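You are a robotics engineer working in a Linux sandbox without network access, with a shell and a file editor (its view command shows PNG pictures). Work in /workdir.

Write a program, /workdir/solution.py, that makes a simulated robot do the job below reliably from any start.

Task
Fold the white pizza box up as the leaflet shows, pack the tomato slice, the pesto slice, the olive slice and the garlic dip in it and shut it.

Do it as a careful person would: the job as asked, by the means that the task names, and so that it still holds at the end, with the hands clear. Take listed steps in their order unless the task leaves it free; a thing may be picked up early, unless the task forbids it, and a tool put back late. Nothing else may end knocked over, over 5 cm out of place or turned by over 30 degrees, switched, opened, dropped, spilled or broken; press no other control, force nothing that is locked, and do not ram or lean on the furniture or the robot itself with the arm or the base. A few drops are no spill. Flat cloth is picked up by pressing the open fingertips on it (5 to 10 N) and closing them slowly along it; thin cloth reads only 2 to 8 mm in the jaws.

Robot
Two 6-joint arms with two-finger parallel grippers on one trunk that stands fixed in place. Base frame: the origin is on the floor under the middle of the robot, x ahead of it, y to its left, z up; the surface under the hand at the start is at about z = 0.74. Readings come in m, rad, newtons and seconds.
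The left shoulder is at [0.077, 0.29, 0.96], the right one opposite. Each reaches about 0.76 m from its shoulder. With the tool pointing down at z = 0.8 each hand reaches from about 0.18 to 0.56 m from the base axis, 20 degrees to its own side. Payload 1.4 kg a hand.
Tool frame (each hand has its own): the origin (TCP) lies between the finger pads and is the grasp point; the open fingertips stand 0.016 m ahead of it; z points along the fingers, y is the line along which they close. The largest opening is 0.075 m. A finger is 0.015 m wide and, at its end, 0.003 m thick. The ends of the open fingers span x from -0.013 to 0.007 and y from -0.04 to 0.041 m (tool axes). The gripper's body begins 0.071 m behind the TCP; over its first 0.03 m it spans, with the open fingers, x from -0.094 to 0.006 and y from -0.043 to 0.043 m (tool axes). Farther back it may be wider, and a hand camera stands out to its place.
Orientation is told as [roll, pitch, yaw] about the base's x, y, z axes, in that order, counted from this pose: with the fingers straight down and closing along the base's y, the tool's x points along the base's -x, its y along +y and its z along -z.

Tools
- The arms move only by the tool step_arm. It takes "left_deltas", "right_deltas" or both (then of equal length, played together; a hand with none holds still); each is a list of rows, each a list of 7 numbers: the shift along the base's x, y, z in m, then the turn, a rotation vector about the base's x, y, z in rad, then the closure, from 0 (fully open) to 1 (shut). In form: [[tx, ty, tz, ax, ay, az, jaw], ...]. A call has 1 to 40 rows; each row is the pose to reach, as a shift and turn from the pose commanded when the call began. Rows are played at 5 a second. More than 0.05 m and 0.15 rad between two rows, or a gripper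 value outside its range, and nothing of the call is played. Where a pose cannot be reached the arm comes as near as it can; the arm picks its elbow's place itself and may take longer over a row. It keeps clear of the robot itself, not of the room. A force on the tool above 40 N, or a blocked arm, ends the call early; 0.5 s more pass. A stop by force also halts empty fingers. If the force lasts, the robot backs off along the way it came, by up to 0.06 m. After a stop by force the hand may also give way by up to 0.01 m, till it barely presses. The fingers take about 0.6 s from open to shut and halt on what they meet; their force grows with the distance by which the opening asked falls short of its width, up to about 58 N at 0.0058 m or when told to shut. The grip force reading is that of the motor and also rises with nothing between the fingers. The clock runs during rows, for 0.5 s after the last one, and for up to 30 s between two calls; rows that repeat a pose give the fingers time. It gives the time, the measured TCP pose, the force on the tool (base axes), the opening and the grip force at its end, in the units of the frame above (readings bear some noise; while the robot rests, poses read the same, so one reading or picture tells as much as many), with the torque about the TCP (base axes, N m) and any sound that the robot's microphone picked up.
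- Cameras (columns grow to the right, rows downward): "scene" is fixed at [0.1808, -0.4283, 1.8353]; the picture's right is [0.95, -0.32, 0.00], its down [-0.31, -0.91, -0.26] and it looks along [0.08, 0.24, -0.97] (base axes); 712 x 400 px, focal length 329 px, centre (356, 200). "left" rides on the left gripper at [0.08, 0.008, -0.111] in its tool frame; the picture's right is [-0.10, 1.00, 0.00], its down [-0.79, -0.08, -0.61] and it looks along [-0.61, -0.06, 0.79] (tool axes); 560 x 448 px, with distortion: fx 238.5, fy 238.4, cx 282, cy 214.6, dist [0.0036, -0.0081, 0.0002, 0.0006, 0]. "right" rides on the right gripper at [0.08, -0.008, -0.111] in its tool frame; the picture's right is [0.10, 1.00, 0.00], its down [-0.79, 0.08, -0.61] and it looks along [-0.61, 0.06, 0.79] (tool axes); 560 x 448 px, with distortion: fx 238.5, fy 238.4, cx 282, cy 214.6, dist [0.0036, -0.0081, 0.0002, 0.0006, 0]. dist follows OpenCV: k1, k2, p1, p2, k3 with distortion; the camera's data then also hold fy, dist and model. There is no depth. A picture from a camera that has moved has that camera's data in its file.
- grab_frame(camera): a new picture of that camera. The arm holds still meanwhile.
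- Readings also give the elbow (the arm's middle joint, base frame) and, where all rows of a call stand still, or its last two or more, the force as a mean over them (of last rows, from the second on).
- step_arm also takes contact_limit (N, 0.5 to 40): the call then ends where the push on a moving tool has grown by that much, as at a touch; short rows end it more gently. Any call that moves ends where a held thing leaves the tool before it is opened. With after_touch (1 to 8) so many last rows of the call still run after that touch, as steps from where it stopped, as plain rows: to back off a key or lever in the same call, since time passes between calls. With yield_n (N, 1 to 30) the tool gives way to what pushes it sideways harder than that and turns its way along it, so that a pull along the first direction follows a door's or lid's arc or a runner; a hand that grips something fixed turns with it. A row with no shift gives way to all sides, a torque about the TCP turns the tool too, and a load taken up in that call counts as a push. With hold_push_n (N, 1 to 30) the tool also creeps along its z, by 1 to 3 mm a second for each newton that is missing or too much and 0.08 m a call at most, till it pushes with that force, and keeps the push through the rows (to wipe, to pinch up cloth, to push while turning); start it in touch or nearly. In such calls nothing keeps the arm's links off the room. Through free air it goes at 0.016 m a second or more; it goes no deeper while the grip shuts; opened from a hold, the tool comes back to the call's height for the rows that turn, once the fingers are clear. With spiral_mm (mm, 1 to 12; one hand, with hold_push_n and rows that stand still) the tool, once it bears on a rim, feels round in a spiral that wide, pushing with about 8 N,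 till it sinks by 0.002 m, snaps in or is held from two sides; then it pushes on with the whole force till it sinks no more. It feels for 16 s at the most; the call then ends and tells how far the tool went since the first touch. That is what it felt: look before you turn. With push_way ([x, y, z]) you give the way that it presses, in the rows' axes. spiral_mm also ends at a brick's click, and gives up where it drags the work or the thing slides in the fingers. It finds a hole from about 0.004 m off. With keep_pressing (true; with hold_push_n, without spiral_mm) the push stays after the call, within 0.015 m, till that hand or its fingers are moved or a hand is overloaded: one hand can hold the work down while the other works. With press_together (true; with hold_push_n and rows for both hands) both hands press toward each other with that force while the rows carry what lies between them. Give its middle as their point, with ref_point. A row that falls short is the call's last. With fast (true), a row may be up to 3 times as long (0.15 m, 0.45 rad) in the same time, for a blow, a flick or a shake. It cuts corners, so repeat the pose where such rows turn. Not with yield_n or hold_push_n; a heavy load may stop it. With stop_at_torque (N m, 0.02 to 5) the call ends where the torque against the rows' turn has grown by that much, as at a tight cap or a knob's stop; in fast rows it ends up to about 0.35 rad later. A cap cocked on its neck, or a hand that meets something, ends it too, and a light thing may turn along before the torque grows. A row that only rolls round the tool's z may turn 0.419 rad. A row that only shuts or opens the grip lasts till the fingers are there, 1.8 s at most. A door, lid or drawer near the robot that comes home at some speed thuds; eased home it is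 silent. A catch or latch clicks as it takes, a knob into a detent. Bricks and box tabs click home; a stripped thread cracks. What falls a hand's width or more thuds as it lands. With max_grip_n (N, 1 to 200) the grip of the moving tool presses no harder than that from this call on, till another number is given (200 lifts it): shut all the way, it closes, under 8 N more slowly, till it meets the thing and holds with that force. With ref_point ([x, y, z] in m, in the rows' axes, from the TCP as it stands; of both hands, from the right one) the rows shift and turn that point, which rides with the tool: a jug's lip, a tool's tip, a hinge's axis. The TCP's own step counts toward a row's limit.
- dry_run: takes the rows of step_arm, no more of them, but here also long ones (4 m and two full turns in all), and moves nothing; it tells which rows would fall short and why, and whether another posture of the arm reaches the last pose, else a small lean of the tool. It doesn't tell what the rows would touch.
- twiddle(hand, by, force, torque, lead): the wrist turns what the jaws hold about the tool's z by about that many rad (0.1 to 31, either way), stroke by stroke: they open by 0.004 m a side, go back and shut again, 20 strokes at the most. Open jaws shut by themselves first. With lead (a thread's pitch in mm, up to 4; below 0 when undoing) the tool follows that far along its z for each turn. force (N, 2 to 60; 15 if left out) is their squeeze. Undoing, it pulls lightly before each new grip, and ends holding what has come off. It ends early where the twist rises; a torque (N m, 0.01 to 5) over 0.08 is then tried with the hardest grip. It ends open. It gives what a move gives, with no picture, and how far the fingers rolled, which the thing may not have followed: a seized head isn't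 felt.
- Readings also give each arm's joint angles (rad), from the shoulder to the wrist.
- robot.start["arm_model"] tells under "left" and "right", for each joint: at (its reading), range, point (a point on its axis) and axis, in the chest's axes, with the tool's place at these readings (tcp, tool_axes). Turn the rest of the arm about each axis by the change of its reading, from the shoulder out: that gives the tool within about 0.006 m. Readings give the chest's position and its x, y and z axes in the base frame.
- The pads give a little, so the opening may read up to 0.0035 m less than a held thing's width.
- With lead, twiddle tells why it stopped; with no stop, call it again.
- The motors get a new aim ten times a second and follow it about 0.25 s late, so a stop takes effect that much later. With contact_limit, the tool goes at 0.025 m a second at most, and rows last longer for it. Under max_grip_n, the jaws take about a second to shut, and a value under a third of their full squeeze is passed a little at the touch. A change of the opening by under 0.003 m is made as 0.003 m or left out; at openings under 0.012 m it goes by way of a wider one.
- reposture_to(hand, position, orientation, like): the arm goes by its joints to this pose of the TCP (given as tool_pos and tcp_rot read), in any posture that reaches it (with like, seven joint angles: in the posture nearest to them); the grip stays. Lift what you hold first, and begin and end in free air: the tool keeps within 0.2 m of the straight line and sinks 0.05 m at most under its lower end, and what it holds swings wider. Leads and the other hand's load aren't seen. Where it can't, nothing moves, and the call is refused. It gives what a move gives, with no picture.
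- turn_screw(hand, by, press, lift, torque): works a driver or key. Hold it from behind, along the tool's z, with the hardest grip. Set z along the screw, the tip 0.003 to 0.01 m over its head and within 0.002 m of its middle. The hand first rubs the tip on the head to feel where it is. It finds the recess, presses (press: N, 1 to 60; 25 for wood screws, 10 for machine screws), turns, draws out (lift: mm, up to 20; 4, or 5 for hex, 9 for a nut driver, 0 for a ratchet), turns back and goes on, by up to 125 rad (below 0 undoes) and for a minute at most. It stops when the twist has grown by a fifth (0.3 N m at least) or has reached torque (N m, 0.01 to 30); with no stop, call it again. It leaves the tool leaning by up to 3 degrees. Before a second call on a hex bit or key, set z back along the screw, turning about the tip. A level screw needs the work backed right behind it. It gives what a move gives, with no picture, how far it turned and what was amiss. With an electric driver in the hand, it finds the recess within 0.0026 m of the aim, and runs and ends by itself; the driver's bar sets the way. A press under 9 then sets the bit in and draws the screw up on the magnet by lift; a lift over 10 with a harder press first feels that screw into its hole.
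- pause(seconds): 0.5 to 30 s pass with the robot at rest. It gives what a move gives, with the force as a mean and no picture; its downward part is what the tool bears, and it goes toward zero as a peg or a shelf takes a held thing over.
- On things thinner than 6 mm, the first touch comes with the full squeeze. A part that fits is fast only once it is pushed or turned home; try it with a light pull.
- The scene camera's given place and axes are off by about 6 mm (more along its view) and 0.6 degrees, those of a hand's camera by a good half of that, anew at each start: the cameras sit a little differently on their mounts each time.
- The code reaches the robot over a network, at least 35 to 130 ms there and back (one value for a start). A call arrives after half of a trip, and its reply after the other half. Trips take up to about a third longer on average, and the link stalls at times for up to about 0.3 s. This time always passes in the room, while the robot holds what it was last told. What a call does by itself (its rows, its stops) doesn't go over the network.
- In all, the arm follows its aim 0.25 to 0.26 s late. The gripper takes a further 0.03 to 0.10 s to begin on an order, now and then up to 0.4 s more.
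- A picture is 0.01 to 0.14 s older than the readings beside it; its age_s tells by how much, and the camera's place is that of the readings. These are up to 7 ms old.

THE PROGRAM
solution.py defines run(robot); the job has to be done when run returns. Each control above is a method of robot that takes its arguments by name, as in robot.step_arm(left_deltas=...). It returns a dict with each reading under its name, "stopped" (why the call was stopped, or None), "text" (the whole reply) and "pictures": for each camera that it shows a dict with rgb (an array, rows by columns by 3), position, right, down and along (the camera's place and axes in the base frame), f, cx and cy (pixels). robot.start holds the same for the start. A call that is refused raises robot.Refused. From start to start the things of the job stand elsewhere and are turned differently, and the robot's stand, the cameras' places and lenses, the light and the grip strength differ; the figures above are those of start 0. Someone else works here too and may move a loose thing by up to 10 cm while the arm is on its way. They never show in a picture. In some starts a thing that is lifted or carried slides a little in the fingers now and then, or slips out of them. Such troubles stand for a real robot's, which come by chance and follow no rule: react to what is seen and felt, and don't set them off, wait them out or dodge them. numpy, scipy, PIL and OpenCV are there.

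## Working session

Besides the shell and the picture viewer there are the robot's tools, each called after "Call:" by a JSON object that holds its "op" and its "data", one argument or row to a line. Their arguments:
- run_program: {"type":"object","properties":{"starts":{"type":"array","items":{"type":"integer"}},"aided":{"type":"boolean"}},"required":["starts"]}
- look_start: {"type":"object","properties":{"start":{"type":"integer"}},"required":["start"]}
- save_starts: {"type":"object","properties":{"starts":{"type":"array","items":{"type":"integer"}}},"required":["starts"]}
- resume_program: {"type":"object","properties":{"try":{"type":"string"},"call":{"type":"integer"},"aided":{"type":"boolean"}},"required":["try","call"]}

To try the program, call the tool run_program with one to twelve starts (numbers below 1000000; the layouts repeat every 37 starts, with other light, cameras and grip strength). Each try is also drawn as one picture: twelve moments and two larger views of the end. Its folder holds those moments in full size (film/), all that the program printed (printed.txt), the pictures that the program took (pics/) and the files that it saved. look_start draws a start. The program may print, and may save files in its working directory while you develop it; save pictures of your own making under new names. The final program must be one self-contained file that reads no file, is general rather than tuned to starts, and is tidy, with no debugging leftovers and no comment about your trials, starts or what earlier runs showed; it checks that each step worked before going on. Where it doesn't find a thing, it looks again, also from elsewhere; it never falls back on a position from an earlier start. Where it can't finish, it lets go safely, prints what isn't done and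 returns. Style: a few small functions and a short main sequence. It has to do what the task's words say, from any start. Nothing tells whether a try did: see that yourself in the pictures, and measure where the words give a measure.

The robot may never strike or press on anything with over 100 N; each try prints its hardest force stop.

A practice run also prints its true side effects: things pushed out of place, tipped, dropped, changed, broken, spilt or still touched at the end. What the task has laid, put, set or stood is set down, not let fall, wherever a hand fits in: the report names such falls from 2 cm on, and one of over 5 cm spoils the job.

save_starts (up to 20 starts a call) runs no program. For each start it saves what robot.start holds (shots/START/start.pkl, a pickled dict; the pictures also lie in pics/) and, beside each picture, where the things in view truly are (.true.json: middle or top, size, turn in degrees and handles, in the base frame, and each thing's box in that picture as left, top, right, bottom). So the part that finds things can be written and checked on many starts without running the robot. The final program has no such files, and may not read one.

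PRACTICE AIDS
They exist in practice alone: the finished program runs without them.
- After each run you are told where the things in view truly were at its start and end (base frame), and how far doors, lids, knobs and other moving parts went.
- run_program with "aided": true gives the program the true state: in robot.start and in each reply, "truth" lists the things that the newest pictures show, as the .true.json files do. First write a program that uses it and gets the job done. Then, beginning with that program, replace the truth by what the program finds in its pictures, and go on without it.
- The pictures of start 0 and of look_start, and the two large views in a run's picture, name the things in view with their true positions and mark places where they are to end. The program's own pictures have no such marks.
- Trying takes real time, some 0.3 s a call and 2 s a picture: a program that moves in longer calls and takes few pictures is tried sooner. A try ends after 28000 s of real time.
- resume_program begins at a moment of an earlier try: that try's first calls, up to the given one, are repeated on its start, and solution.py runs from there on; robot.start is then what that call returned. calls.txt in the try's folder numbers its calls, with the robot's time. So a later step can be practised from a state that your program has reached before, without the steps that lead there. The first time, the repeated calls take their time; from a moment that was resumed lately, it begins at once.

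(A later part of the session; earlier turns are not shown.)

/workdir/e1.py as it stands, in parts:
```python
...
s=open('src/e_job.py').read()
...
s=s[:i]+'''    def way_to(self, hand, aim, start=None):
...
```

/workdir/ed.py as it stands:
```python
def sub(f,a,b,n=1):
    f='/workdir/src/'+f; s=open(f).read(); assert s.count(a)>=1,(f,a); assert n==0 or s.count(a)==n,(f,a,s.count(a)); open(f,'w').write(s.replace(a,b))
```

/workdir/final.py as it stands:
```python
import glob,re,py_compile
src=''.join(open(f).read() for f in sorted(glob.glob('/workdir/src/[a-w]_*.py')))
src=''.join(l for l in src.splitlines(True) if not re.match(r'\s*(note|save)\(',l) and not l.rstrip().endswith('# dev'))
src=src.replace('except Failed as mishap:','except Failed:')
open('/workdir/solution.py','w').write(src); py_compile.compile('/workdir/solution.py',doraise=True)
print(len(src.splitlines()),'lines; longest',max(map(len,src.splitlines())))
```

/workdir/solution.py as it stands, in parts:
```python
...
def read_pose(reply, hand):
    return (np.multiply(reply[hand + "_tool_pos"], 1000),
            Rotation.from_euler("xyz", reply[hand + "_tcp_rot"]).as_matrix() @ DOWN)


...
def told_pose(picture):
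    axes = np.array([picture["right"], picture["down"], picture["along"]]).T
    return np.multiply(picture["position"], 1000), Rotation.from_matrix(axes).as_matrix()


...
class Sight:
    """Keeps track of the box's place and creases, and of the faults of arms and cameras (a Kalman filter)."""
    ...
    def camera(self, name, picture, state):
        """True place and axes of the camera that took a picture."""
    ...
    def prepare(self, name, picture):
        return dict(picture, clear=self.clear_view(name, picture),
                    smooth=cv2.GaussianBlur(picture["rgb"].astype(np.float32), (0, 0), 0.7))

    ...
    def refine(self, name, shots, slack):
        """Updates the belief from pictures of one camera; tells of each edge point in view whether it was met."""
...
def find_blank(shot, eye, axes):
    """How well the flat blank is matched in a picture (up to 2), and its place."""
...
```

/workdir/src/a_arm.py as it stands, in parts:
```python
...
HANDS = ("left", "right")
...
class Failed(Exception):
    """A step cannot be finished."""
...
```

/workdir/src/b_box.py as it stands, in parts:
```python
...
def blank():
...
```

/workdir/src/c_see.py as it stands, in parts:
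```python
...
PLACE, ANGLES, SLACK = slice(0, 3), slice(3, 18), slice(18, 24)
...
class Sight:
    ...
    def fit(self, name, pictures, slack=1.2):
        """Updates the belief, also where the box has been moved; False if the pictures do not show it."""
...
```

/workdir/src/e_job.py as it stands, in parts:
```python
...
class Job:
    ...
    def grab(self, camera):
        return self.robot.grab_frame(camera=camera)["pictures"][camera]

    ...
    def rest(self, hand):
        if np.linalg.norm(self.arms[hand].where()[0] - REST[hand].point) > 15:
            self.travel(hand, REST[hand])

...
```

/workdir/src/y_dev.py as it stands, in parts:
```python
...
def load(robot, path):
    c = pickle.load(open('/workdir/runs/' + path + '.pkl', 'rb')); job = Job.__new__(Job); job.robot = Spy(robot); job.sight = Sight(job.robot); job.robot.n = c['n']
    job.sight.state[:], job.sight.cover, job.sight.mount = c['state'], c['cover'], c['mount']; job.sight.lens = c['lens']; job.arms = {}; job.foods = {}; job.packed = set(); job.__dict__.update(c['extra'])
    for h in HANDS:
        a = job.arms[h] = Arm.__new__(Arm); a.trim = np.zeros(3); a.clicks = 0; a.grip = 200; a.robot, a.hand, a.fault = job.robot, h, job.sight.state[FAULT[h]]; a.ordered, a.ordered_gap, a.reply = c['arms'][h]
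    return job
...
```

```bash
cd /workdir && sed -n 1300,1700p solution.py
```

```text
    tucked = (lower_lid(job, range(53, pause + 1, 3)) and job.arms["left"].move([lever], speed=80)
              and lower_lid(job, range(pause + 3, 81, 3)))
    if not tucked:
        lower_lid(job, [45])
    job.arms["left"].move([held], speed=80)
    return tucked


def press_lid(job):
    """Presses the tucked lid home; False if the fingers find nothing to bear on."""
    arm, pushes = job.arms["right"], [lid_aim(job, 90, 90, 130, 15, 1.5, push) for push in (4, 10, 18, 5)]
    borne = all(arm.move([aim], speed=60, wait=1) and np.linalg.norm(arm.miss(aim)) < 16 for aim in pushes[:3])
    arm.move(pushes[3:], speed=60, wait=8 * borne)
    arm.move([lid_aim(job, 90, 90, 130, 15, off, 0) for off in (1.5, 40)], speed=40, wait=3)
    return borne


def shut_lid(job):
    """The left hand holds the front wall and guides the flap in, the right one brings the lid over and presses it home."""
    arm = job.arms["right"]
    job.rest("right")
    leave, swing = hold(job, "left", 90.5, 55, press=12, lean=32), swing_path(job)
    job.travel("right", swing[0])
    tucked = arm.move(swing[1:], speed=100) and any(tuck_flap(job, leave[0], *way) for way in ((65, 8), (62, 13), (59, 4)))
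    if not tucked:
        arm.move(swing[::-1], speed=100)
    job.arms["left"].move(leave)
    job.rest("left")
    shut = tucked and press_lid(job)
    for name in ("back wall", "lid"):
        job.sight.expect(name, 90 if shut else 47, 8)
    job.sight.loosen(8, 2)
    job.look("right", ["back wall", "lid"])
    if not shut or job.sight.angle("back wall") + job.sight.angle("lid") <= 174:
        raise Failed("the lid does not stay shut")


# ---------------------------------------------------------------- the food

# The hand leans toward its camera by tilt and to its right by roll, and grips `along` ahead of the food's middle.
Grip = namedtuple("Grip", "tilt along roll")
ANY_GRIP = [Grip(tilt, along, 0) for along in (0, -15, 15) for tilt in (15, 0, 30, 42, -15)]
PLACES = [(0, -71, 0, 0), (55.5, -28, 0, 14), (-55, -28, 0, -14), (0, 20, -24, 0)]          # in the box: X, Y, along, roll
ROW = np.array([(322, 252, -78), (400, 252, -78), (478, 252, -78), (556, 252, -78)])
WIDE = 66.3                                                                                  # of the fingers round a piece
ASIDE = 182                                                                                  # food beyond this y is out of the way


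def food_points(name, place):
    """Points all over the top of a piece of food."""
    corners = outline(name)
    rim = np.vstack(np.linspace(corners, np.roll(corners, -1, 0), 1 if name == DIP else 15, endpoint=False))
    flat = np.vstack([rim * share for share in (1, 0.7, 0.4, 0.1)]) @ turn(Z, place[2])[:2, :2].T + place[:2]
    return np.c_[flat, np.full(len(flat), TABLE + 22)]


def food_room(job, name, points):
    """Least distance of points from the pieces of food other than this one."""
    others = [food_points(*food) for food in job.foods.items() if food[0] != name]
    return cdist(np.maximum(points, (-1e4, -1e4, TABLE + 22)), np.vstack([*others, np.zeros(3)])).min()


def spot_food(job, picture, name, middle, reach, level=0):
    """Score above the least that is believed, and place of a piece of food in a picture."""
    score, place = find_food(name, job.sight.prepare("left", picture), *job.sight.camera("left", picture, job.sight.state),
                             middle, reach, level)
    return score - 0.58, place


def overhead(job, x, y):
    """A picture from the left hand, as steeply from above this place as the arm allows."""
    return job.snap("left", max(job.views("left", np.array([x, y, TABLE])), key=lambda aim: aim.point[2] - 30 * abs(aim.rot[1, 0])))


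def survey(job, names):
    """Looks over the table from one place after another, till it has seen these pieces of food."""
    best = dict.fromkeys(names, 0)
    spots = [(430, 260), (430, 40), (580, 170), (280, 130), (300, 380), (500, 400), (300, -80), (540, -100)]
    for spot in [job.foods[name][:2] for name in names if name in job.foods] + spots + list(np.add(spots, 35)):
        picture = overhead(job, *spot)
        job.sight.new_slack(1.2)
        for name in names:
            score, place = spot_food(job, picture, name, spot, 250)
            if score > best[name]:
                best[name], job.foods[name] = score, place
        if min(best.values()) > 0:
            return
    raise Failed(f"the {min(best, key=best.get)} is not to be seen")


def still_there(job, name, aim, within):
    """Looks at a piece of food from close by; False if it has to be planned for anew."""
    picture, old = job.snap("left", aim), job.foods[name]
    job.sight.new_slack(1.2)
    score, new = spot_food(job, picture, name, old, 110)
    unmoved = np.hypot(*(new - old)[:2]) < within and (name == DIP or abs(sin(new[2] - old[2])) < 0.15)
    if score < -0.25 * unmoved:
        survey(job, [name])
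        return False
    job.foods[name] = new
    return unmoved


def hand_on(spot, grip, height=0.0, gap=OPEN):
    """The hand round food that lies at spot (x, y, the hand's heading), or height above it."""
    frame, rise = turn(Z, spot[2]), 4.5 + 6 * abs(sin(grip.tilt)) + 33 * abs(sin(grip.roll))
    return Aim([*spot[:2], TABLE + rise + height] + frame @ X * (grip.along + 2 * sin(grip.tilt)),
               frame @ turn(X, grip.roll) @ turn(Y, -grip.tilt) @ DOWN, gap)


def carry_path(job, spot, goal, grip):
    """Aims that carry food level from spot to goal, no higher than the other food and the box's walls ask."""
    spots = np.linspace(spot, goal, 9)
    high = 72 + abs(grip.along) if job.sight.angle("front wall") > 45 else 35       # held off its middle, a slice may droop
    heights = np.interp(np.hypot(*(spots - job.place)[:, :2].T), (200, 250), (high, 35))
    return [hand_on(stop, grip, height, job.arms["left"].ordered_gap) for stop, height in zip(spots, heights)]


def grasps(job, name, grips):
    """The spots and grips at which the left hand can take a piece of food."""
    x, y, yaw = job.foods[name]
    headings = range(-150, 121, 30) if name == DIP else [(yaw + turned + 200) % 360 - 200 for turned in (90, -90)]
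    for grip in grips:
        for heading in sorted(headings, key=lambda heading: abs(heading + 60)):
            aims = [hand_on((x, y, heading), grip, height, gap) for height, gap in ((0, WIDE), (60, OPEN))]
            if job.arms["left"].margin(aims) > 0.06 and job.room(aims) > 8 and food_room(job, name, hand_at(aims[0])) > 3:
                yield (x, y, heading), grip


def plan_carry(job, name, grips, goals):
    """The first spot, grip and goal with which the left hand can carry a piece of food, or None."""
    return next(((spot, grip, np.array(goal, float)) for spot, grip in grasps(job, name, grips) for goal in goals
                 if job.arms["left"].margin(carry_path(job, spot, goal, grip) + [hand_on(goal, grip)]) > 0.04), None)


def carry(arm, aims, speed):
    """Moves the hand with its fingers as they are; False if it is stopped or holds nothing."""
    aims = [aim._replace(gap=arm.ordered_gap) for aim in aims]
    return arm.squeeze > 0.7 and arm.move(aims, speed=speed, wait=0.2) and arm.squeeze > 0.7


def fetch(job, name, spot, grip, goal):
    """Takes a piece of food and brings it over goal. Gives a picture of the fresh grip; None if the piece has moved or is lost."""
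    arm = job.arms["left"]
    for height, within in ((60, 15), (HEIGHT[name] + 5, 7)):
        if not still_there(job, name, hand_on(spot, grip, height), within):
            return None
        x, y, yaw = job.foods[name]
        spot = x, y, spot[2] + (name != DIP) * ((yaw - spot[2]) % 180 - 90)
    arm.move([hand_on(spot, grip, height, WIDE) for height in (HEIGHT[name] + 3, 0)], speed=60, wait=0.2)
    arm.move([hand_on(spot, grip, 0, 0)], wait=2.4, grip=7 if name == DIP else 4.6)
    arm.keep_gap(ease=name != DIP and arm.gap < 40.2 and arm.squeeze > 5.5)
    gripped = job.grab("left")
    if 30 < arm.gap < 55 and carry(arm, carry_path(job, spot, goal, grip), 150):
        return gripped
    back_off(job)
    survey(job, [name])
    return None


def droops(job, gripped):
    """Whether the slice between the left fingers looks different than in the picture of the fresh grip."""
    u, v = np.int32(project(gripped, *job.sight.mount["left"], TIP * Z))
    then, now = (cv2.GaussianBlur(np.log(np.float32(picture["rgb"]) + 4), (0, 0), 2.5) for picture in (gripped, job.grab("left")))
    match = cv2.matchTemplate(now[v - 20:v + 40, u - 28:u + 28], then[v - 10:v + 30, u - 18:u + 18], cv2.TM_CCOEFF_NORMED)
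    return match.max() < 0.7


def back_off(job):
    """Opens the left hand where it is, and lifts it clear of the food and the walls."""
    point, rot = job.arms["left"].where()
    job.arms["left"].move([Aim(point, rot, 58)] * 3 + [Aim(np.r_[point[:2], max(point[2], TABLE + 75)], rot, 58)], speed=90)


def set_down(job, name, goal, grip, level=0):
    """Lowers the food onto goal, without pressing it down; beside a wall it comes in slanting, from the middle of the box."""
    arm = job.arms["left"]
    entry = goal + job.way(-0.4 * grip.roll, 0.8 * abs(grip.roll))
    way = [(entry, level + 60), (goal, level + 24)] if level else [(goal, 30)]
    if (carry(arm, [hand_on(spot, grip, height) for spot, height in [*way, (goal, level + 14)]], 90)
            and carry(arm, [hand_on(goal, grip, level + 3)], 40)):
        arm.move([hand_on(goal, grip, level + 3, 58)] * 4 + [hand_on(goal, grip, level + 25, 58)], speed=50)
        arm.move([carry_path(job, goal, goal, grip)[0]], speed=120)
    else:
        back_off(job)
    job.foods[name] = np.add(goal, (0, 0, 90))


def slide_path(job, name, pull, rot, level=0):
    """Aims that draw a piece of food along by pull, under a light press of the fingertips."""
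    lengthwise = (name != DIP) * (unit(pull) @ turn(Z, job.foods[name][2]) @ Y) ** 4
    spot = np.r_[job.foods[name][:2], TABLE + level + HEIGHT[name]] + (8 + 17 * lengthwise) * unit(pull)
    return [Aim(spot + share * pull + height * Z, rot, 12, (4, 0, TIP), push * (0.3 * share * unit(pull) - Z)) for share, height, push in
            ((0, 55, 0), (0, 10, 0), (0, 0, 0), (0, 0, 3), (0, 0, 3), (1, 0, 3), (1, 0, 3), (1, 2, 0), (1, 55, 0))]


def draw_in(job, name):
    """Slides a piece of food that no grip reaches toward the middle of the table."""
    middle = np.r_[job.foods[name][:2], TABLE]
    pulls = [turn(Z, swing) @ unit((400, 200, TABLE) - middle) * length for length in (70, 40) for swing in (0, 35, -35, 70, -70)]
    pull = max(pulls, key=lambda pull: min(food_room(job, name, food_points(name, job.foods[name]) + pull), 25))
    leans = [turn(Z, way) @ X * lean for lean in (10, 22, 34, 44) for way in range(0, 360, 30)]
    ways = [(hand, slide_path(job, name, pull, facing(bearing(hand, middle) + swing, lean)))
            for hand in HANDS for lean in leans for swing in (0, 60, -60)]
    hand, path = max(ways, key=lambda way: min(job.arms[way[0]].margin(way[1][::2]), job.room(way[1][2:6:3]) / 100, 0.08))
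    job.rest(other(hand))
    job.travel(hand, path[0])
    job.arms[hand].move(path[1:], speed=50)
    job.rest("right")
    survey(job, [name])


def park(job, names):
    """One step toward getting these pieces into the row beside the work, where they are easy to take."""
    if not any(any(grasps(job, name, ANY_GRIP)) for name in names):
        return draw_in(job, names[0])
    untidy = [name for name, place in job.foods.items() if place[1] > ASIDE and cdist([place[:2]], ROW[:, :2]).min() > 9]
    anywhere = [(x, y, heading) for y in (250, 290, 330) for heading in (-80, 0) for x in range(320, 580, 20)]
    for pieces, places in ((names, ROW), (untidy, ROW), (names, anywhere), (untidy, anywhere[::-1])):
        for name in pieces:
            goals = [goal for goal in places if food_room(job, name, food_points(name, np.add(goal, (0, 0, 90)))) > 20]
            plan = plan_carry(job, name, ANY_GRIP, goals)
            if plan:
                return fetch(job, name, *plan) and set_down(job, name, plan[2], plan[1])
    draw_in(job, (untidy + names)[0])


def clear_table(job):
    survey(job, FOODS)
    for _ in range(16):
        stray = [name for name in FOODS if food_points(name, job.foods[name])[:, 1].min() < ASIDE]
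        if not stray:
            return job.rest("left")
        park(job, sorted(stray, key=lambda name: -job.foods[name][1]))
    raise Failed("the food is still in the way")


def lies_in_place(job, name, x, y):
    """Looks whether a piece of food lies at its place in the box, and slides it there if it is a little off."""
    for slides_left in (3, 2, 1, 0):
        picture = overhead(job, *job.at(x, y)[:2])
        job.sight.fit("left", [picture])
        score, job.foods[name] = spot_food(job, picture, name, job.at(x, y), 45, CARD)
        if score < -0.05:
            job.foods[name] = job.at(x, y)
            survey(job, [name])
        pull = np.r_[job.at(x, y)[:2] - job.foods[name][:2], 0]
        if np.hypot(*(job.foods[name] - job.place)[:2]) > 110:
            return False
        if not slides_left or abs(pull @ job.way(1, 0)) < 3.8 and abs(pull @ job.way(0, 1)) < 6:
            return np.linalg.norm(pull) < 20
        path = slide_path(job, name, pull, facing(job.yaw - 90, job.way(-x / 4, 28)), CARD)
        job.travel("left", path[0])
        job.arms["left"].move(path[1:], speed=30)


def pack(job, name, x, y, along, roll):
    """Sets a piece of food down at its place in the box."""
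    def goal():
        return np.r_[job.at(x - roll / 10, y - along / 8)[:2], job.yaw - 90]

    for _ in range(8):
        plan = plan_carry(job, name, [Grip(tilt, along, 0) for tilt in (30, 25, 34)], [goal()])
        if not plan:
            park(job, [name])
        elif gripped := fetch(job, name, *plan):
            spot, grip, over = plan
            job.sight.load = food_points(name, over + (0, 0, 90)) + (68 + abs(along)) * Z
            try:
                job.approach("left", carry_path(job, over, over, grip)[0])
                if along and droops(job, gripped):
                    raise Failed(f"the {name} hangs askew in the fingers")
            except Failed:
                job.arms["left"].move(carry_path(job, over, spot, grip), speed=150)
                set_down(job, name, spot, grip)
                raise
            finally:
                job.sight.load = None
            set_down(job, name, goal(), grip._replace(roll=roll), CARD)
            if lies_in_place(job, name, x, y):
                return
    raise Failed(f"the {name} is not packed")


def pack_all(job):
    """Packs the pieces one after another; those that were packed before a mishap are looked at anew."""
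    job.rest("right")
    for name, place in zip([DIP, *SLICES], PLACES):
        if name not in job.packed or not lies_in_place(job, name, *place[:2]):
            pack(job, name, *place)
            job.packed.add(name)


# ---------------------------------------------------------------- the job

STATION = np.array([386.0, -92, 2])           # where both hands reach all round the box


def bring_box(job):
    """Slides the box to where the next fold is made."""
    if min(job.sight.angle("far side"), job.sight.angle("near side")) > 80:
        job.rest("left")
        shift(job, STATION)
    else:
        drag(job)


def do(job, step, *details):
    """Does a step; after a mishap it clears the hands, finds the box anew and tries again."""
    for tries_left in (3, 2, 1, 0):
        try:
            if step is not clear_table:
                bring_box(job)
            step(job, *details)
            return
        except Failed:
            if not tries_left:
                raise
            job.withdraw()
            job.sight.loosen(10, 3)
            job.look("left" if job.sight.angle("lid") > 20 else "right")           # a standing lid bars the right hand's way


def run(robot):
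    job = Job(robot)
    try:
        calibrate(job)
        do(job, clear_table)
        for side in ("far", "near"):
            do(job, crease, side + " side", 53.5, 153, 82)
        do(job, crease, "wall top", 57.5, 128, 11)
        for side in ("far", "near"):
            do(job, fold_front_ear, side)
        do(job, roll_front)
        do(job, fold_back_ears)
        do(job, crease, "flap", 45, 128, 78)
        for side in ("far", "near"):
            do(job, crease, side + " wing", 45, 145, 86.5)
        do(job, raise_lid)
        do(job, pack_all)
        do(job, shut_lid)
    except Failed as trouble:
        print("Not finished:", trouble)
    job.withdraw()
```

```bash
cd /workdir && (python3 -m pyflakes solution.py 2>&1 | head); python3 - <<'E'
import ast
t=ast.parse(open('/workdir/solution.py').read())
for f in ast.walk(t):
    if isinstance(f,ast.FunctionDef):
        st={n.id for n in ast.walk(f) if isinstance(n,ast.Name) and isinstance(n.ctx,ast.Store)}
        ld={n.id for n in ast.walk(f) if isinstance(n,ast.Name) and isinstance(n.ctx,ast.Load)}
        args={a.arg for a in f.args.args}
        u=(st|args)-ld-{'_','self'}
        if u: print(f.name,u)
names={n.id for n in ast.walk(t) if isinstance(n,ast.Name) and isinstance(n.ctx,ast.Load)}|{n.attr for n in ast.walk(t) if isinstance(n,ast.Attribute)}
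for f in ast.walk(t):
    if isinstance(f,ast.FunctionDef) and f.name not in names: print('unused fn',f.name)
for n in t.body:
    if isinstance(n,ast.Assign):
        for m in ast.walk(n.targets[0]):
            if isinstance(m,ast.Name) and m.id not in names: print('unused const',m.id)
E
grep -n "score" src/e_job.py
```

```text
python3.13: No module named pyflakes
calibrate {'score'}
unused fn run
unused fn __init__
unused fn __init__
unused fn __init__
unused fn apart
186:    score, job.sight.state[PLACE] = find_blank(job.sight.prepare("scene", picture), *told_pose(picture))
```

```bash
cd /workdir && sed -n 180,205p src/e_job.py; grep -n "apart\|arm_balls\|cdist" src/*.py | cut -c1-140; grep -h "^blank\|blank " runs/089_*/printed.txt | cut -c1-120 | head -20; cat src/y_dev.py | head -70; ls shots | wc -l
```

```text
    return Aim(target - distance * rot @ unit(np.array([-0.3, 0, 1])), rot, at=(80, 0, -111))


def calibrate(job):
    """Finds the blank, then learns the faults of each arm from several views of it."""
    picture = job.grab("scene")
    score, job.sight.state[PLACE] = find_blank(job.sight.prepare("scene", picture), *told_pose(picture))
    job.sight.fit("scene", [picture])
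    job.rest("left")
    for hand, spots in (("right", ((0, 60), (0, -120))), ("left", ((0, 150), (0, 100)))):
        arm, seen = job.arms[hand], 0
        for i, (swing, pitch, side) in enumerate(((0, 10, 0), (75, 0, 20), (-75, 10, -20), (0, 40, 0), (75, 25, -20), (-75, 30, 20))):
            target = job.at(*spots[i % 2])
            ahead = bearing(hand, target)
            for lean in range(0, 60, 10):
                aim = view_of(target, ahead + swing, pitch, 0, 270)
                tilt = turn(turn(Z, ahead) @ Y, -lean) @ turn(turn(Z, ahead) @ X, side)
                aim = aim._replace(point=target + tilt @ (aim.point - target), rot=tilt @ aim.rot)
                if arm.margin([aim]) > 0.15 and (aim.point + aim.rot @ (-80, 0, 127))[2] > TABLE + 60:
                    picture = job.snap(hand, aim)
                    job.sight.fit(hand, [picture])
                    if seen < 3:
                        job.sight.learn_mount(hand, picture)
                    seen += 1
                    break
        job.rest(hand)
src/a_arm.py:13:from scipy.spatial.distance import cdist
src/a_arm.py:133:def arm_balls(hand, q, gap):
src/e_job.py:142:    def apart(self, hand, aims, partner=None):
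src/e_job.py:146:        centres, radii = arm_balls(second.hand, q, partner.gap if partner else second.gap)
src/e_job.py:147:        balls = [arm_balls(hand, self.arms[hand].order_for(aim)[2], aim.gap) for aim in aims]
src/e_job.py:148:        return min((cdist(centres, points) - radii[:, None] - sizes).min() for points, sizes in balls)
src/h_food.py:25:    return cdist(np.maximum(points, (-1e4, -1e4, TABLE + 22)), np.vstack([*others, np.zeros(3)])).min()
src/h_food.py:187:    untidy = [name for name, place in job.foods.items() if place[1] > ASIDE and cdist([place[:2]], ROW[:, :2]).min() > 9]


import pickle, os, time, traceback
np.set_printoptions(precision=1, suppress=True, linewidth=170)
TRUE = {n: n.replace('far', 'left').replace('near', 'right').replace('wing', 'lid wing').replace('flap', 'lid flap') for n in NAMES}
class Spy:
    def __init__(s, robot): s.r, s.start, s.Refused, s.T, s.n, s.last = robot, robot.start, robot.Refused, {}, 0, robot.start; s.upd(robot.start)
    def upd(s, r):
        s.T.update({t['name'].replace('white pizza box ', ''): t for t in r.get('truth') or []})
        s.fresh = {t['name'].replace('white pizza box ', '') for t in r.get('truth') or []}
        if 'left_tool_pos' in r: s.last = r
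    def __getattr__(s, k):
        def call(**kw):
            r = getattr(s.r, k)(**kw); s.n += 1; s.upd(r)
            extra = [l[:150] for l in r['text'].split('\n') if k != 'grab_frame' and not l.startswith(('left_', 'right_', 'chest', 'time', 'stopped', 'stops so far')) and 'allow a turn' not in l and l.strip()]
            if r.get('stopped') or extra: print('[!', s.n, (r.get('stopped') or '').split(';')[0].split('(the read')[0].replace('stopped in row', '').replace('the held thing left the tool', 'LEFT')[:90], *extra, end='] ')
            return r
        return call
    def pick(s, n): return int(abs(s.start['left_tool_pos'][0]) * 1e4 + 0.5) % n
    def place(s):
        b = s.T.get('white pizza box')
        return np.array([b['centre'][0] * 1000, b['centre'][1] * 1000, b['yaw'] % 360 - 180]) if b else np.zeros(3)
    def food(s, n, box=False):
        t = s.T.get(n)
        if not t: return np.zeros(3)
        c = np.array(t['centre']) * 1000; b = s.place()
        if box: return np.r_[turn(Z, -b[2]) @ (c - (b[0], b[1], 740)), (t['yaw'] - b[2] + 90) % 180 - 90, t.get('tilt', 0)].round().astype(int)
        return np.array([c[0], c[1], t['yaw'] % 180])
    def angle(s, n): return s.T[TRUE[n]]['now'] if TRUE[n] in s.fresh and n != 'floor' else np.nan
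    def angles(s): return {n: round(s.angle(n)) for n in NAMES if abs(s.angle(n)) > 2}
def note(job, text, *names, hand='right', end='\n'):
    if text.startswith('MISHAP'):
        job.mishaps = getattr(job, 'mishaps', 0) + 1
        if job.mishaps > 3: print(text); print('=' * 2600); raise SystemExit
    if job is None: return print(text, end=end)
    s = job.robot; r = s.last
    print(text, '|', *['%.0f' % s.angle(n) for n in names], 'g%.0f/%.0f' % (r[hand + '_finger_gap'] * 1000, r[hand + '_grip_force']), 'F%d,%d,%d' % tuple(np.round(r[hand + '_force'])), 'box%d,%d,%d' % tuple(s.place().round(0)), s.T.get('white pizza box', {}).get('tilt') or '')
_fit = Sight.fit
def fit(self, name, picture, **kw):
    before = (self.state.copy(), self.cover.copy()); self.met = np.zeros(1); ok = _fit(self, name, picture, **kw); s = self.robot
    true = np.array([s.angle(k) for k in NAMES]); err = self.state[ANGLES] - true
    pickle.dump((name, picture, before, self.mount, s.place(), true), open('fit_%03d.pkl' % s.n, 'wb'))
    if not ok or np.nanmax(np.r_[0, abs(err)]) > 9.5: print('{see', s.n, name[0], '%d/%d' % (self.met.sum(), len(self.met)), self.state[PLACE] - s.place(), *['%s %.0f%+.0f' % (k, t, e) for k, t, e in zip(NAMES, true.tolist(), err.tolist()) if abs(e) > 9.5], end='} ')
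    return ok
Sight.fit = fit
T0 = time.time()
def save(job, tag):
    print('== %s call %d t %.0f' % (tag, job.robot.n, job.robot.last['time']))
    pickle.dump(dict(state=job.sight.state, cover=job.sight.cover, mount=job.sight.mount, lens=job.sight.lens, n=job.robot.n, extra={k: v for k, v in job.__dict__.items() if k not in ('robot', 'sight', 'arms', 'look')},
                     arms={h: (a.ordered, a.ordered_gap, {k: v for k, v in a.reply.items() if k != 'pictures'}) for h, a in job.arms.items()}), open('ck_%s.pkl' % tag, 'wb'))
def load(robot, path):
    c = pickle.load(open('/workdir/runs/' + path + '.pkl', 'rb')); job = Job.__new__(Job); job.robot = Spy(robot); job.sight = Sight(job.robot); job.robot.n = c['n']
    job.sight.state[:], job.sight.cover, job.sight.mount = c['state'], c['cover'], c['mount']; job.sight.lens = c['lens']; job.arms = {}; job.foods = {}; job.packed = set(); job.__dict__.update(c['extra'])
    for h in HANDS:
        a = job.arms[h] = Arm.__new__(Arm); a.trim = np.zeros(3); a.clicks = 0; a.grip = 200; a.robot, a.hand, a.fault = job.robot, h, job.sight.state[FAULT[h]]; a.ordered, a.ordered_gap, a.reply = c['arms'][h]
    return job
_run = run
def run(robot):
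    _run(Spy(robot)); print('=' * 2600)
20
```

```bash
cd /workdir && cat > t40.py <<'E'
import pickle,glob,json,numpy as np,importlib.util
sp=importlib.util.spec_from_file_location('s','/workdir/solution.py'); s=importlib.util.module_from_spec(sp); sp.loader.exec_module(s)
for d in sorted(glob.glob('shots/*/start.pkl'),key=lambda p:int(p.split('/')[1])):
    st=pickle.load(open(d,'rb')); sg=s.Sight(None); p=st['pictures']['scene']
    sc,pl=s.find_blank(sg.prepare('scene',p),*s.told_pose(p)); sg.state[s.PLACE]=pl
    shots=[sg.prepare('scene',p)]; met=sg.refine('scene',shots,1.2)
    h=st['pictures']['right']; (eye,axes),(pos,rot)=s.told_pose(h),s.read_pose(st,'right'); sg.mount['right']=rot.T@(eye-pos),rot.T@axes
    sc2,pl2=s.find_blank(sg.prepare('right',h),*sg.camera('right',h,sg.state))
    print(d.split('/')[1],round(float(sc),2),np.round(pl),round(met.mean(),2),len(met),np.round(sg.state[:3]),'| hand',round(float(sc2),2),np.round(pl2))
E
python3 t40.py
```

```text
0 1.46 [ 366 -252  -24] 0.71 384 [ 362. -255.  -25.] | hand 1.18 [ 354 -252  -27]
1 1.54 [366 -72 -15] 0.68 384 [372. -73. -14.] | hand 1.34 [378 -84 -12]
2 1.42 [ 468 -198    9] 0.72 384 [ 478. -200.   10.] | hand 1.37 [ 498 -192    6]
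3 1.4 [ 372 -162   -6] 0.65 384 [ 371. -165.   -7.] | hand 1.46 [ 384 -168   -6]
4 1.84 [ 408 -192   30] 0.81 384 [ 398. -191.   30.] | hand 1.52 [ 378 -180   30]
5 1.54 [492 -54  -9] 0.74 384 [482. -48.  -8.] | hand 1.4 [480 -60  -6]
6 1.55 [ 396 -108   24] 0.73 384 [ 394. -112.   26.] | hand 1.45 [ 378 -138   21]
7 1.47 [ 480 -318   -3] 0.71 384 [ 486. -324.   -5.] | hand 1.4 [ 462 -342   -3]
8 1.92 [ 396 -150    9] 0.87 384 [ 401. -156.    9.] | hand 1.34 [ 396 -168    6]
9 1.68 [ 450 -204  -24] 0.68 384 [ 449. -202.  -23.] | hand 1.31 [ 444 -210  -21]
10 1.98 [ 456 -246  -12] 0.89 384 [ 450. -257.  -11.] | hand 1.38 [ 468 -258   -9]
11 1.72 [ 486 -216    3] 0.79 384 [ 484. -215.    2.] | hand 1.51 [ 498 -180    0]
12 1.56 [ 498 -180   -6] 0.64 384 [ 482. -180.   -7.] | hand 1.49 [ 498 -174   -9]
13 1.57 [486 -66 -21] 0.75 384 [483. -75. -21.] | hand 1.49 [486 -54 -24]
14 1.66 [ 432 -378   -6] 0.73 384 [ 437. -390.   -6.] | hand 1.2 [ 426 -396   -6]
15 1.57 [ 384 -270   18] 0.7 384 [ 393. -277.   18.] | hand 1.6 [ 408 -276   21]
16 1.6 [ 402 -138   -9] 0.74 384 [ 399. -134.   -9.] | hand 1.39 [ 390 -144   -9]
17 1.69 [ 414 -228   24] 0.74 384 [ 407. -225.   25.] | hand 1.58 [ 414 -246   24]
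18 1.67 [ 384 -312   18] 0.76 384 [ 382. -314.   19.] | hand 1.4 [ 360 -282   21]
19 1.48 [468 -78 -24] 0.72 384 [459. -88. -25.] | hand 1.37 [ 462 -102  -24]
```

```bash
cd /workdir && python3 - <<'E'
from ed import sub
import re
sub('e_job.py','''def calibrate(job):
    """Finds the blank, then learns the faults of each arm from several views of it."""
    picture = job.grab("scene")
    score, job.sight.state[PLACE] = find_blank(job.sight.prepare("scene", picture), *told_pose(picture))
    job.sight.fit("scene", [picture])
    job.rest("left")
''','''def find_box(job):
    """Finds the flat blank from above; failing that with the hands aside, and then with their own cameras."""
    for camera in ("scene", "scene", "right", "left"):
        picture = job.grab(camera)
        score, place = find_blank(job.sight.prepare(camera, picture), *job.sight.camera(camera, picture, job.sight.state))
        job.sight.state[PLACE] = place
        if score > 1 and job.sight.fit(camera, [picture]):
            return
        for hand in HANDS:
            job.rest(hand)
    raise Failed("the box's blank is not to be seen")


def calibrate(job):
    """Learns the faults of each arm from several views of the blank."""
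    job.rest("left")
''')
sub('m_main.py','''        calibrate(job)
''','''        find_box(job)
        calibrate(job)
''')
s=open('src/a_arm.py').read()
s=re.sub(r'def arm_balls\(.*?\n\n\n','',s,count=1,flags=re.S); open('src/a_arm.py','w').write(s)
s=open('src/e_job.py').read()
s=re.sub(r'    def apart\(.*?\n\n','',s,count=1,flags=re.S); open('src/e_job.py','w').write(s)
E
grep -n "calibrate" *.py src/*.py | head -20; cat x0.py; cat smoke.py | head -40; sed -n 128,140p src/a_arm.py; sed -n 136,146p src/e_job.py
```

```text
solution.py:911:def calibrate(job):
solution.py:1626:        calibrate(job)
t18.py:52:G['do']=do; G['save']=lambda *a:None; G['calibrate']=lambda job:cur.__setitem__(0,'clear')
t21.py:1:# dataset of left pictures with calibrated poses
x1.py:2:    job=Job(Spy(robot)); calibrate(job); drag(job,np.array([375,-150,-5.])); save(job,'drag')
x4.py:19:    job = Job(Spy(robot)); arm = job.arms['left']; calibrate(job); clear_table(job)
x5.py:12:    job = Job(Spy(robot)); arm = job.arms['left']; calibrate(job); clear_table(job)
x8.py:5:    calibrate(job); clear_table(job); data = []
src/e_job.py:188:def calibrate(job):
src/m_main.py:39:        calibrate(job)

import runpy,pickle
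class Stop(BaseException): pass
class R:
    Refused=KeyError; start=pickle.load(open('/workdir/shots/0/start.pkl','rb'))
    def pause(s,**k): raise Stop
try: runpy.run_path('/workdir/solution.py')['run'](R())
except Stop: print('smoke ok')

def hand_at(aim):
    return aim.point + (hand_points(aim.gap) - aim.at) @ aim.rot.T


def read_pose(reply, hand):
    return (np.multiply(reply[hand + "_tool_pos"], 1000),
            Rotation.from_euler("xyz", reply[hand + "_tcp_rot"]).as_matrix() @ DOWN)


class Arm:
    """Moves one hand to true places, allowing for its faults and for the give of its joints."""

        points = np.vstack([hand_at(aim) for aim in aims])
        frames = zip(PANELS.items(), *panel_frames(self.sight.state[PLACE], self.sight.state[ANGLES]))
        plate = np.maximum(points[:, 0] - PLATE_FRONT + 15, PLATE_BOTTOM - points[:, 2]).min()
        return min(points[:, 2].min() - TABLE, plate, *(distance_to(points, panel, origin, frame).min()
                                                        for (name, panel), origin, frame in frames if name not in besides))

    def rest(self, hand):
        if np.linalg.norm(self.arms[hand].where()[0] - REST[hand].point) > 15:
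            self.travel(hand, REST[hand])

    def let_go(self, hand):
```

```bash
cd /workdir && sed -i "s/G\['calibrate'\]=lambda job:cur/G['find_box']=lambda job:None; G['calibrate']=lambda job:cur/" t18.py && python3 final.py && python3 smoke.py && cp solution.py final_v1.py
```

```text
1637 lines; longest 142
smoke ok
```

Call:
{"op": "run_program", "data": {
  "starts": [20,21,22,23,24,25,26,27,28,29,30,31],
  "aided": false
}}

```text
start 20: the program ran to its end; ended at 1446 s after 588 calls; force stops 1, the hardest at 40 N; side effects: none; picture: runs/090_start20/film.png
truly, at the start (base frame, m): white pizza box middle [0.34, -0.05, 0.741], turned 147.0 degrees; tomato slice middle [0.302, 0.245, 0.749], turned -118.0 degrees; white pizza box inside top [0.339, -0.052, 0.743], turned 147.0 degrees; pesto slice middle [0.335, 0.41, 0.749], turned -173.0 degrees; olive slice middle [0.479, 0.4, 0.749], turned 107.0 degrees; garlic dip middle [0.638, 0.251, 0.751], turned 167.0 degrees; white pizza box right side middle [0.241, 0.015, 0.741], turned to 0.0 degrees (shut 90.0, open 0.0); white pizza box right front ear middle [0.308, 0.117, 0.741], turned to -0.0 degrees (shut 90.0, open 0.0); white pizza box front wall middle [0.407, 0.053, 0.741], turned to -0.0 degrees (shut 90.0, open 0.0); white pizza box right back ear middle [0.174, -0.088, 0.741], turned to 0.0 degrees (shut 90.0, open 0.0); white pizza box wall top middle [0.424, 0.078, 0.741], turned to -0.0 degrees (shut 90.0, open 0.0); white pizza box back wall middle [0.273, -0.153, 0.741], turned to -0.0 degrees (shut 90.0, open 0.0); white pizza box inner wall middle [0.44, 0.103, 0.741], turned to -0.0 degrees (shut 90.0, open 0.0); white pizza box left side middle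 [0.439, -0.115, 0.741], turned to -0.0 degrees (shut 90.0, open 0.0); white pizza box left front ear middle [0.506, -0.012, 0.741], turned to -0.0 degrees (shut 90.0, open 0.0); white pizza box left back ear middle [0.372, -0.217, 0.741], turned to 0.0 degrees (shut 90.0, open 0.0)
truly, at the end (base frame, m): white pizza box middle [0.401, -0.08, 0.741], turned -178.0 degrees; tomato slice middle [0.46, -0.1, 0.752], turned -178.0 degrees; white pizza box inside top [0.401, -0.082, 0.743], turned -178.0 degrees; pesto slice middle [0.349, -0.107, 0.752], turned -178.0 degrees; olive slice middle [0.402, -0.061, 0.752], turned 2.0 degrees; garlic dip middle [0.404, -0.149, 0.754], turned 108.0 degrees; white pizza box right back ear middle [0.342, -0.176, 0.768], turned to 89.5 degrees (shut 90.0, open 0.0); white pizza box back wall middle [0.404, -0.178, 0.768], turned to 87.6 degrees (shut 90.0, open 0.0); white pizza box left back ear middle [0.467, -0.172, 0.768], turned to 89.7 degrees (shut 90.0, open 0.0); white pizza box right lid wing middle [0.314, -0.086, 0.776], turned to 88.9 degrees (shut 90.0, open 0.0); white pizza box lid middle [0.402, -0.087, 0.797], turned to 91.1 degrees (shut 90.0, open 0.0); white pizza box right side middle [0.31, -0.083, 0.768], turned to 89.5 degrees (shut 90.0, open 0.0); white pizza box wall top middle [0.399, 0.013, 0.795], turned to 77.4 degrees (shut 90.0, open 0.0); white pizza box right front ear middle [0.336, 0.011, 0.768], turned to 89.6 degrees (shut 90.0, open 0.0); white pizza box front wall middle [0.399, 0.017, 0.768], turned to 89.6 degrees (shut 90.0, open 0.0); white pizza box inner wall middle [0.399, 0.009, 0.77], turned to 101.6 degrees (shut 90.0, open 0.0)
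truly, parts that move: white pizza box right side turns from 90 (shut) to 0 (open) degrees: 0 at the start, 0 to 146 on the way, 89.5 at the end; white pizza box right front ear turns from 90 (shut) to 0 (open) degrees: -0 at the start, -22.3 to 142.9 on the way, 89.6 at the end; white pizza box front wall turns from 90 (shut) to 0 (open) degrees: -0 at the start, -0.1 to 90.6 on the way, 89.6 at the end; white pizza box right back ear turns from 90 (shut) to 0 (open) degrees: 0 at the start, -22.6 to 150.2 on the way, 89.5 at the end; white pizza box wall top turns from 90 (shut) to 0 (open) degrees: -0 at the start, -0 to 79.9 on the way, 77.4 at the end; white pizza box back wall turns from 90 (shut) to 0 (open) degrees: -0 at the start, -0.3 to 87.6 on the way, 87.6 at the end; white pizza box inner wall turns from 90 (shut) to 0 (open) degrees: -0 at the start, -0 to 130.6 on the way, 101.6 at the end; white pizza box left side turns from 90 (shut) to 0 (open) degrees: -0 at the start, -0 to 146.6 on the way, 89.5 at the end

start 21: the program ran to its end; ended at 1812 s after 712 calls; force stops 0; side effects: none; picture: runs/090_start21/film.png
truly, at the start (base frame, m): white pizza box middle [0.5, -0.159, 0.741], turned -172.0 degrees; tomato slice middle [0.305, 0.07, 0.749], turned 35.0 degrees; white pizza box inside top [0.5, -0.161, 0.743], turned -172.0 degrees; pesto slice middle [0.308, 0.192, 0.749], turned 77.0 degrees; olive slice middle [0.447, 0.132, 0.749], turned -88.0 degrees; garlic dip middle [0.464, 0.293, 0.751], turned 83.0 degrees; white pizza box right front ear middle [0.366, -0.055, 0.741], turned to -0.0 degrees (shut 90.0, open 0.0); white pizza box right side middle [0.383, -0.176, 0.741], turned to 0.0 degrees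 (shut 90.0, open 0.0); white pizza box inner wall middle [0.474, 0.021, 0.741], turned to -0.0 degrees (shut 90.0, open 0.0); white pizza box wall top middle [0.478, -0.008, 0.741], turned to -0.0 degrees (shut 90.0, open 0.0); white pizza box front wall middle [0.483, -0.037, 0.741], turned to -0.0 degrees (shut 90.0, open 0.0); white pizza box right back ear middle [0.401, -0.297, 0.741], turned to 0.0 degrees (shut 90.0, open 0.0); white pizza box left front ear middle [0.6, -0.021, 0.741], turned to -0.0 degrees (shut 90.0, open 0.0); white pizza box back wall middle [0.518, -0.281, 0.741], turned to -0.0 degrees (shut 90.0, open 0.0)
truly, at the end (base frame, m): white pizza box middle [0.391, -0.099, 0.741], turned -179.0 degrees; tomato slice middle [0.449, -0.125, 0.752], turned 1.0 degrees; white pizza box inside top [0.391, -0.1, 0.743], turned -179.0 degrees; pesto slice middle [0.339, -0.126, 0.752], turned 1.0 degrees; olive slice middle [0.393, -0.076, 0.752], turned -179.0 degrees; garlic dip middle [0.394, -0.168, 0.754], turned 55.0 degrees; white pizza box right back ear middle [0.331, -0.193, 0.768], turned to 89.9 degrees (shut 90.0, open 0.0); white pizza box back wall middle [0.393, -0.196, 0.768], turned to 87.6 degrees (shut 90.0, open 0.0); white pizza box left back ear middle [0.455, -0.19, 0.768], turned to 89.9 degrees (shut 90.0, open 0.0); white pizza box right lid wing middle [0.304, -0.104, 0.775], turned to 91.5 degrees (shut 90.0, open 0.0); white pizza box lid middle [0.391, -0.106, 0.796], turned to 91.4 degrees (shut 90.0, open 0.0); white pizza box right side middle [0.299, -0.101, 0.768], turned to 89.8 degrees (shut 90.0, open 0.0); white pizza box wall top middle [0.389, -0.005, 0.795], turned to 89.7 degrees (shut 90.0, open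 0.0); white pizza box front wall middle [0.389, -0.002, 0.768], turned to 89.5 degrees (shut 90.0, open 0.0); white pizza box inner wall middle [0.389, -0.009, 0.768], turned to 89.5 degrees (shut 90.0, open 0.0); white pizza box lid flap middle [0.389, -0.013, 0.776], turned to 88.2 degrees (shut 90.0, open 0.0)
truly, parts that move: white pizza box right front ear turns from 90 (shut) to 0 (open) degrees: -0 at the start, -28.5 to 143.3 on the way, 89.6 at the end; white pizza box right side turns from 90 (shut) to 0 (open) degrees: 0 at the start, 0 to 148.6 on the way, 89.8 at the end; white pizza box inner wall turns from 90 (shut) to 0 (open) degrees: -0 at the start, -0.1 to 110 on the way, 89.5 at the end; white pizza box wall top turns from 90 (shut) to 0 (open) degrees: -0 at the start, -0.1 to 96.5 on the way, 89.7 at the end; white pizza box front wall turns from 90 (shut) to 0 (open) degrees: -0 at the start, -0.2 to 90.5 on the way, 89.5 at the end; white pizza box right back ear turns from 90 (shut) to 0 (open) degrees: 0 at the start, -28.9 to 153.1 on the way, 89.9 at the end; white pizza box left front ear turns from 90 (shut) to 0 (open) degrees: -0 at the start, -19.5 to 150.6 on the way, 89.6 at the end; white pizza box back wall turns from 90 (shut) to 0 (open) degrees: -0 at the start, -0.3 to 87.6 on the way, 87.6 at the end

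start 22: the program ran to its end; ended at 1604 s after 599 calls; force stops 1, the hardest at 40 N; side effects: none; picture: runs/090_start22/film.png
truly, at the start (base frame, m): white pizza box middle [0.433, -0.119, 0.741], turned 160.0 degrees; tomato slice middle [0.46, 0.294, 0.749], turned -157.0 degrees; white pizza box inside top [0.432, -0.12, 0.743], turned 160.0 degrees; pesto slice middle [0.34, 0.293, 0.749], turned 48.0 degrees; olive slice middle [0.584, 0.136, 0.749], turned 4.0 degrees; garlic dip middle [0.658, 0.273, 0.751], turned 17.0 degrees; white pizza box right side middle [0.322, -0.079, 0.741], turned to 0.0 degrees (shut 90.0, open 0.0); white pizza box right front ear middle [0.363, 0.036, 0.741], turned to -0.0 degrees (shut 90.0, open 0.0); white pizza box right back ear middle [0.281, -0.194, 0.741], turned to 0.0 degrees (shut 90.0, open 0.0); white pizza box front wall middle [0.475, -0.003, 0.741], turned to -0.0 degrees (shut 90.0, open 0.0); white pizza box back wall middle [0.392, -0.235, 0.741], turned to -0.0 degrees (shut 90.0, open 0.0); white pizza box wall top middle [0.485, 0.025, 0.741], turned to -0.0 degrees (shut 90.0, open 0.0); white pizza box inner wall middle [0.494, 0.053, 0.741], turned to -0.0 degrees (shut 90.0, open 0.0); white pizza box right lid wing middle [0.249, -0.313, 0.741], turned to 0.0 degrees (shut 90.0, open 0.0); white pizza box left side middle [0.544, -0.159, 0.741], turned to 0.0 degrees (shut 90.0, open 0.0); white pizza box lid middle [0.352, -0.346, 0.741], turned to 0.0 degrees (shut 90.0, open 0.0)
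truly, at the end (base frame, m): white pizza box middle [0.399, -0.085, 0.741], turned 180.0 degrees; tomato slice middle [0.457, -0.112, 0.752], turned 180.0 degrees; white pizza box inside top [0.399, -0.087, 0.743], turned 180.0 degrees; pesto slice middle [0.348, -0.112, 0.752], turned 1.0 degrees; olive slice middle [0.402, -0.066, 0.752], turned 0.0 degrees; garlic dip middle [0.401, -0.155, 0.754], turned -45.0 degrees; white pizza box right back ear middle [0.336, -0.178, 0.768], turned to 89.9 degrees (shut 90.0, open 0.0); white pizza box back wall middle [0.399, -0.183, 0.768], turned to 87.6 degrees (shut 90.0, open 0.0); white pizza box left back ear middle [0.461, -0.178, 0.768], turned to 90.3 degrees (shut 90.0, open 0.0); white pizza box right lid wing middle [0.313, -0.088, 0.775], turned to 91.4 degrees (shut 90.0, open 0.0); white pizza box lid middle [0.399, -0.092, 0.796], turned to 91.6 degrees (shut 90.0, open 0.0); white pizza box right side middle [0.307, -0.085, 0.768], turned to 89.5 degrees (shut 90.0, open 0.0); white pizza box right front ear middle [0.337, 0.008, 0.768], turned to 89.6 degrees (shut 90.0, open 0.0); white pizza box wall top middle [0.399, 0.008, 0.795], turned to 87.0 degrees (shut 90.0, open 0.0); white pizza box front wall middle [0.399, 0.012, 0.768], turned to 89.5 degrees (shut 90.0, open 0.0); white pizza box inner wall middle [0.399, 0.005, 0.769], turned to 92.2 degrees (shut 90.0, open 0.0)
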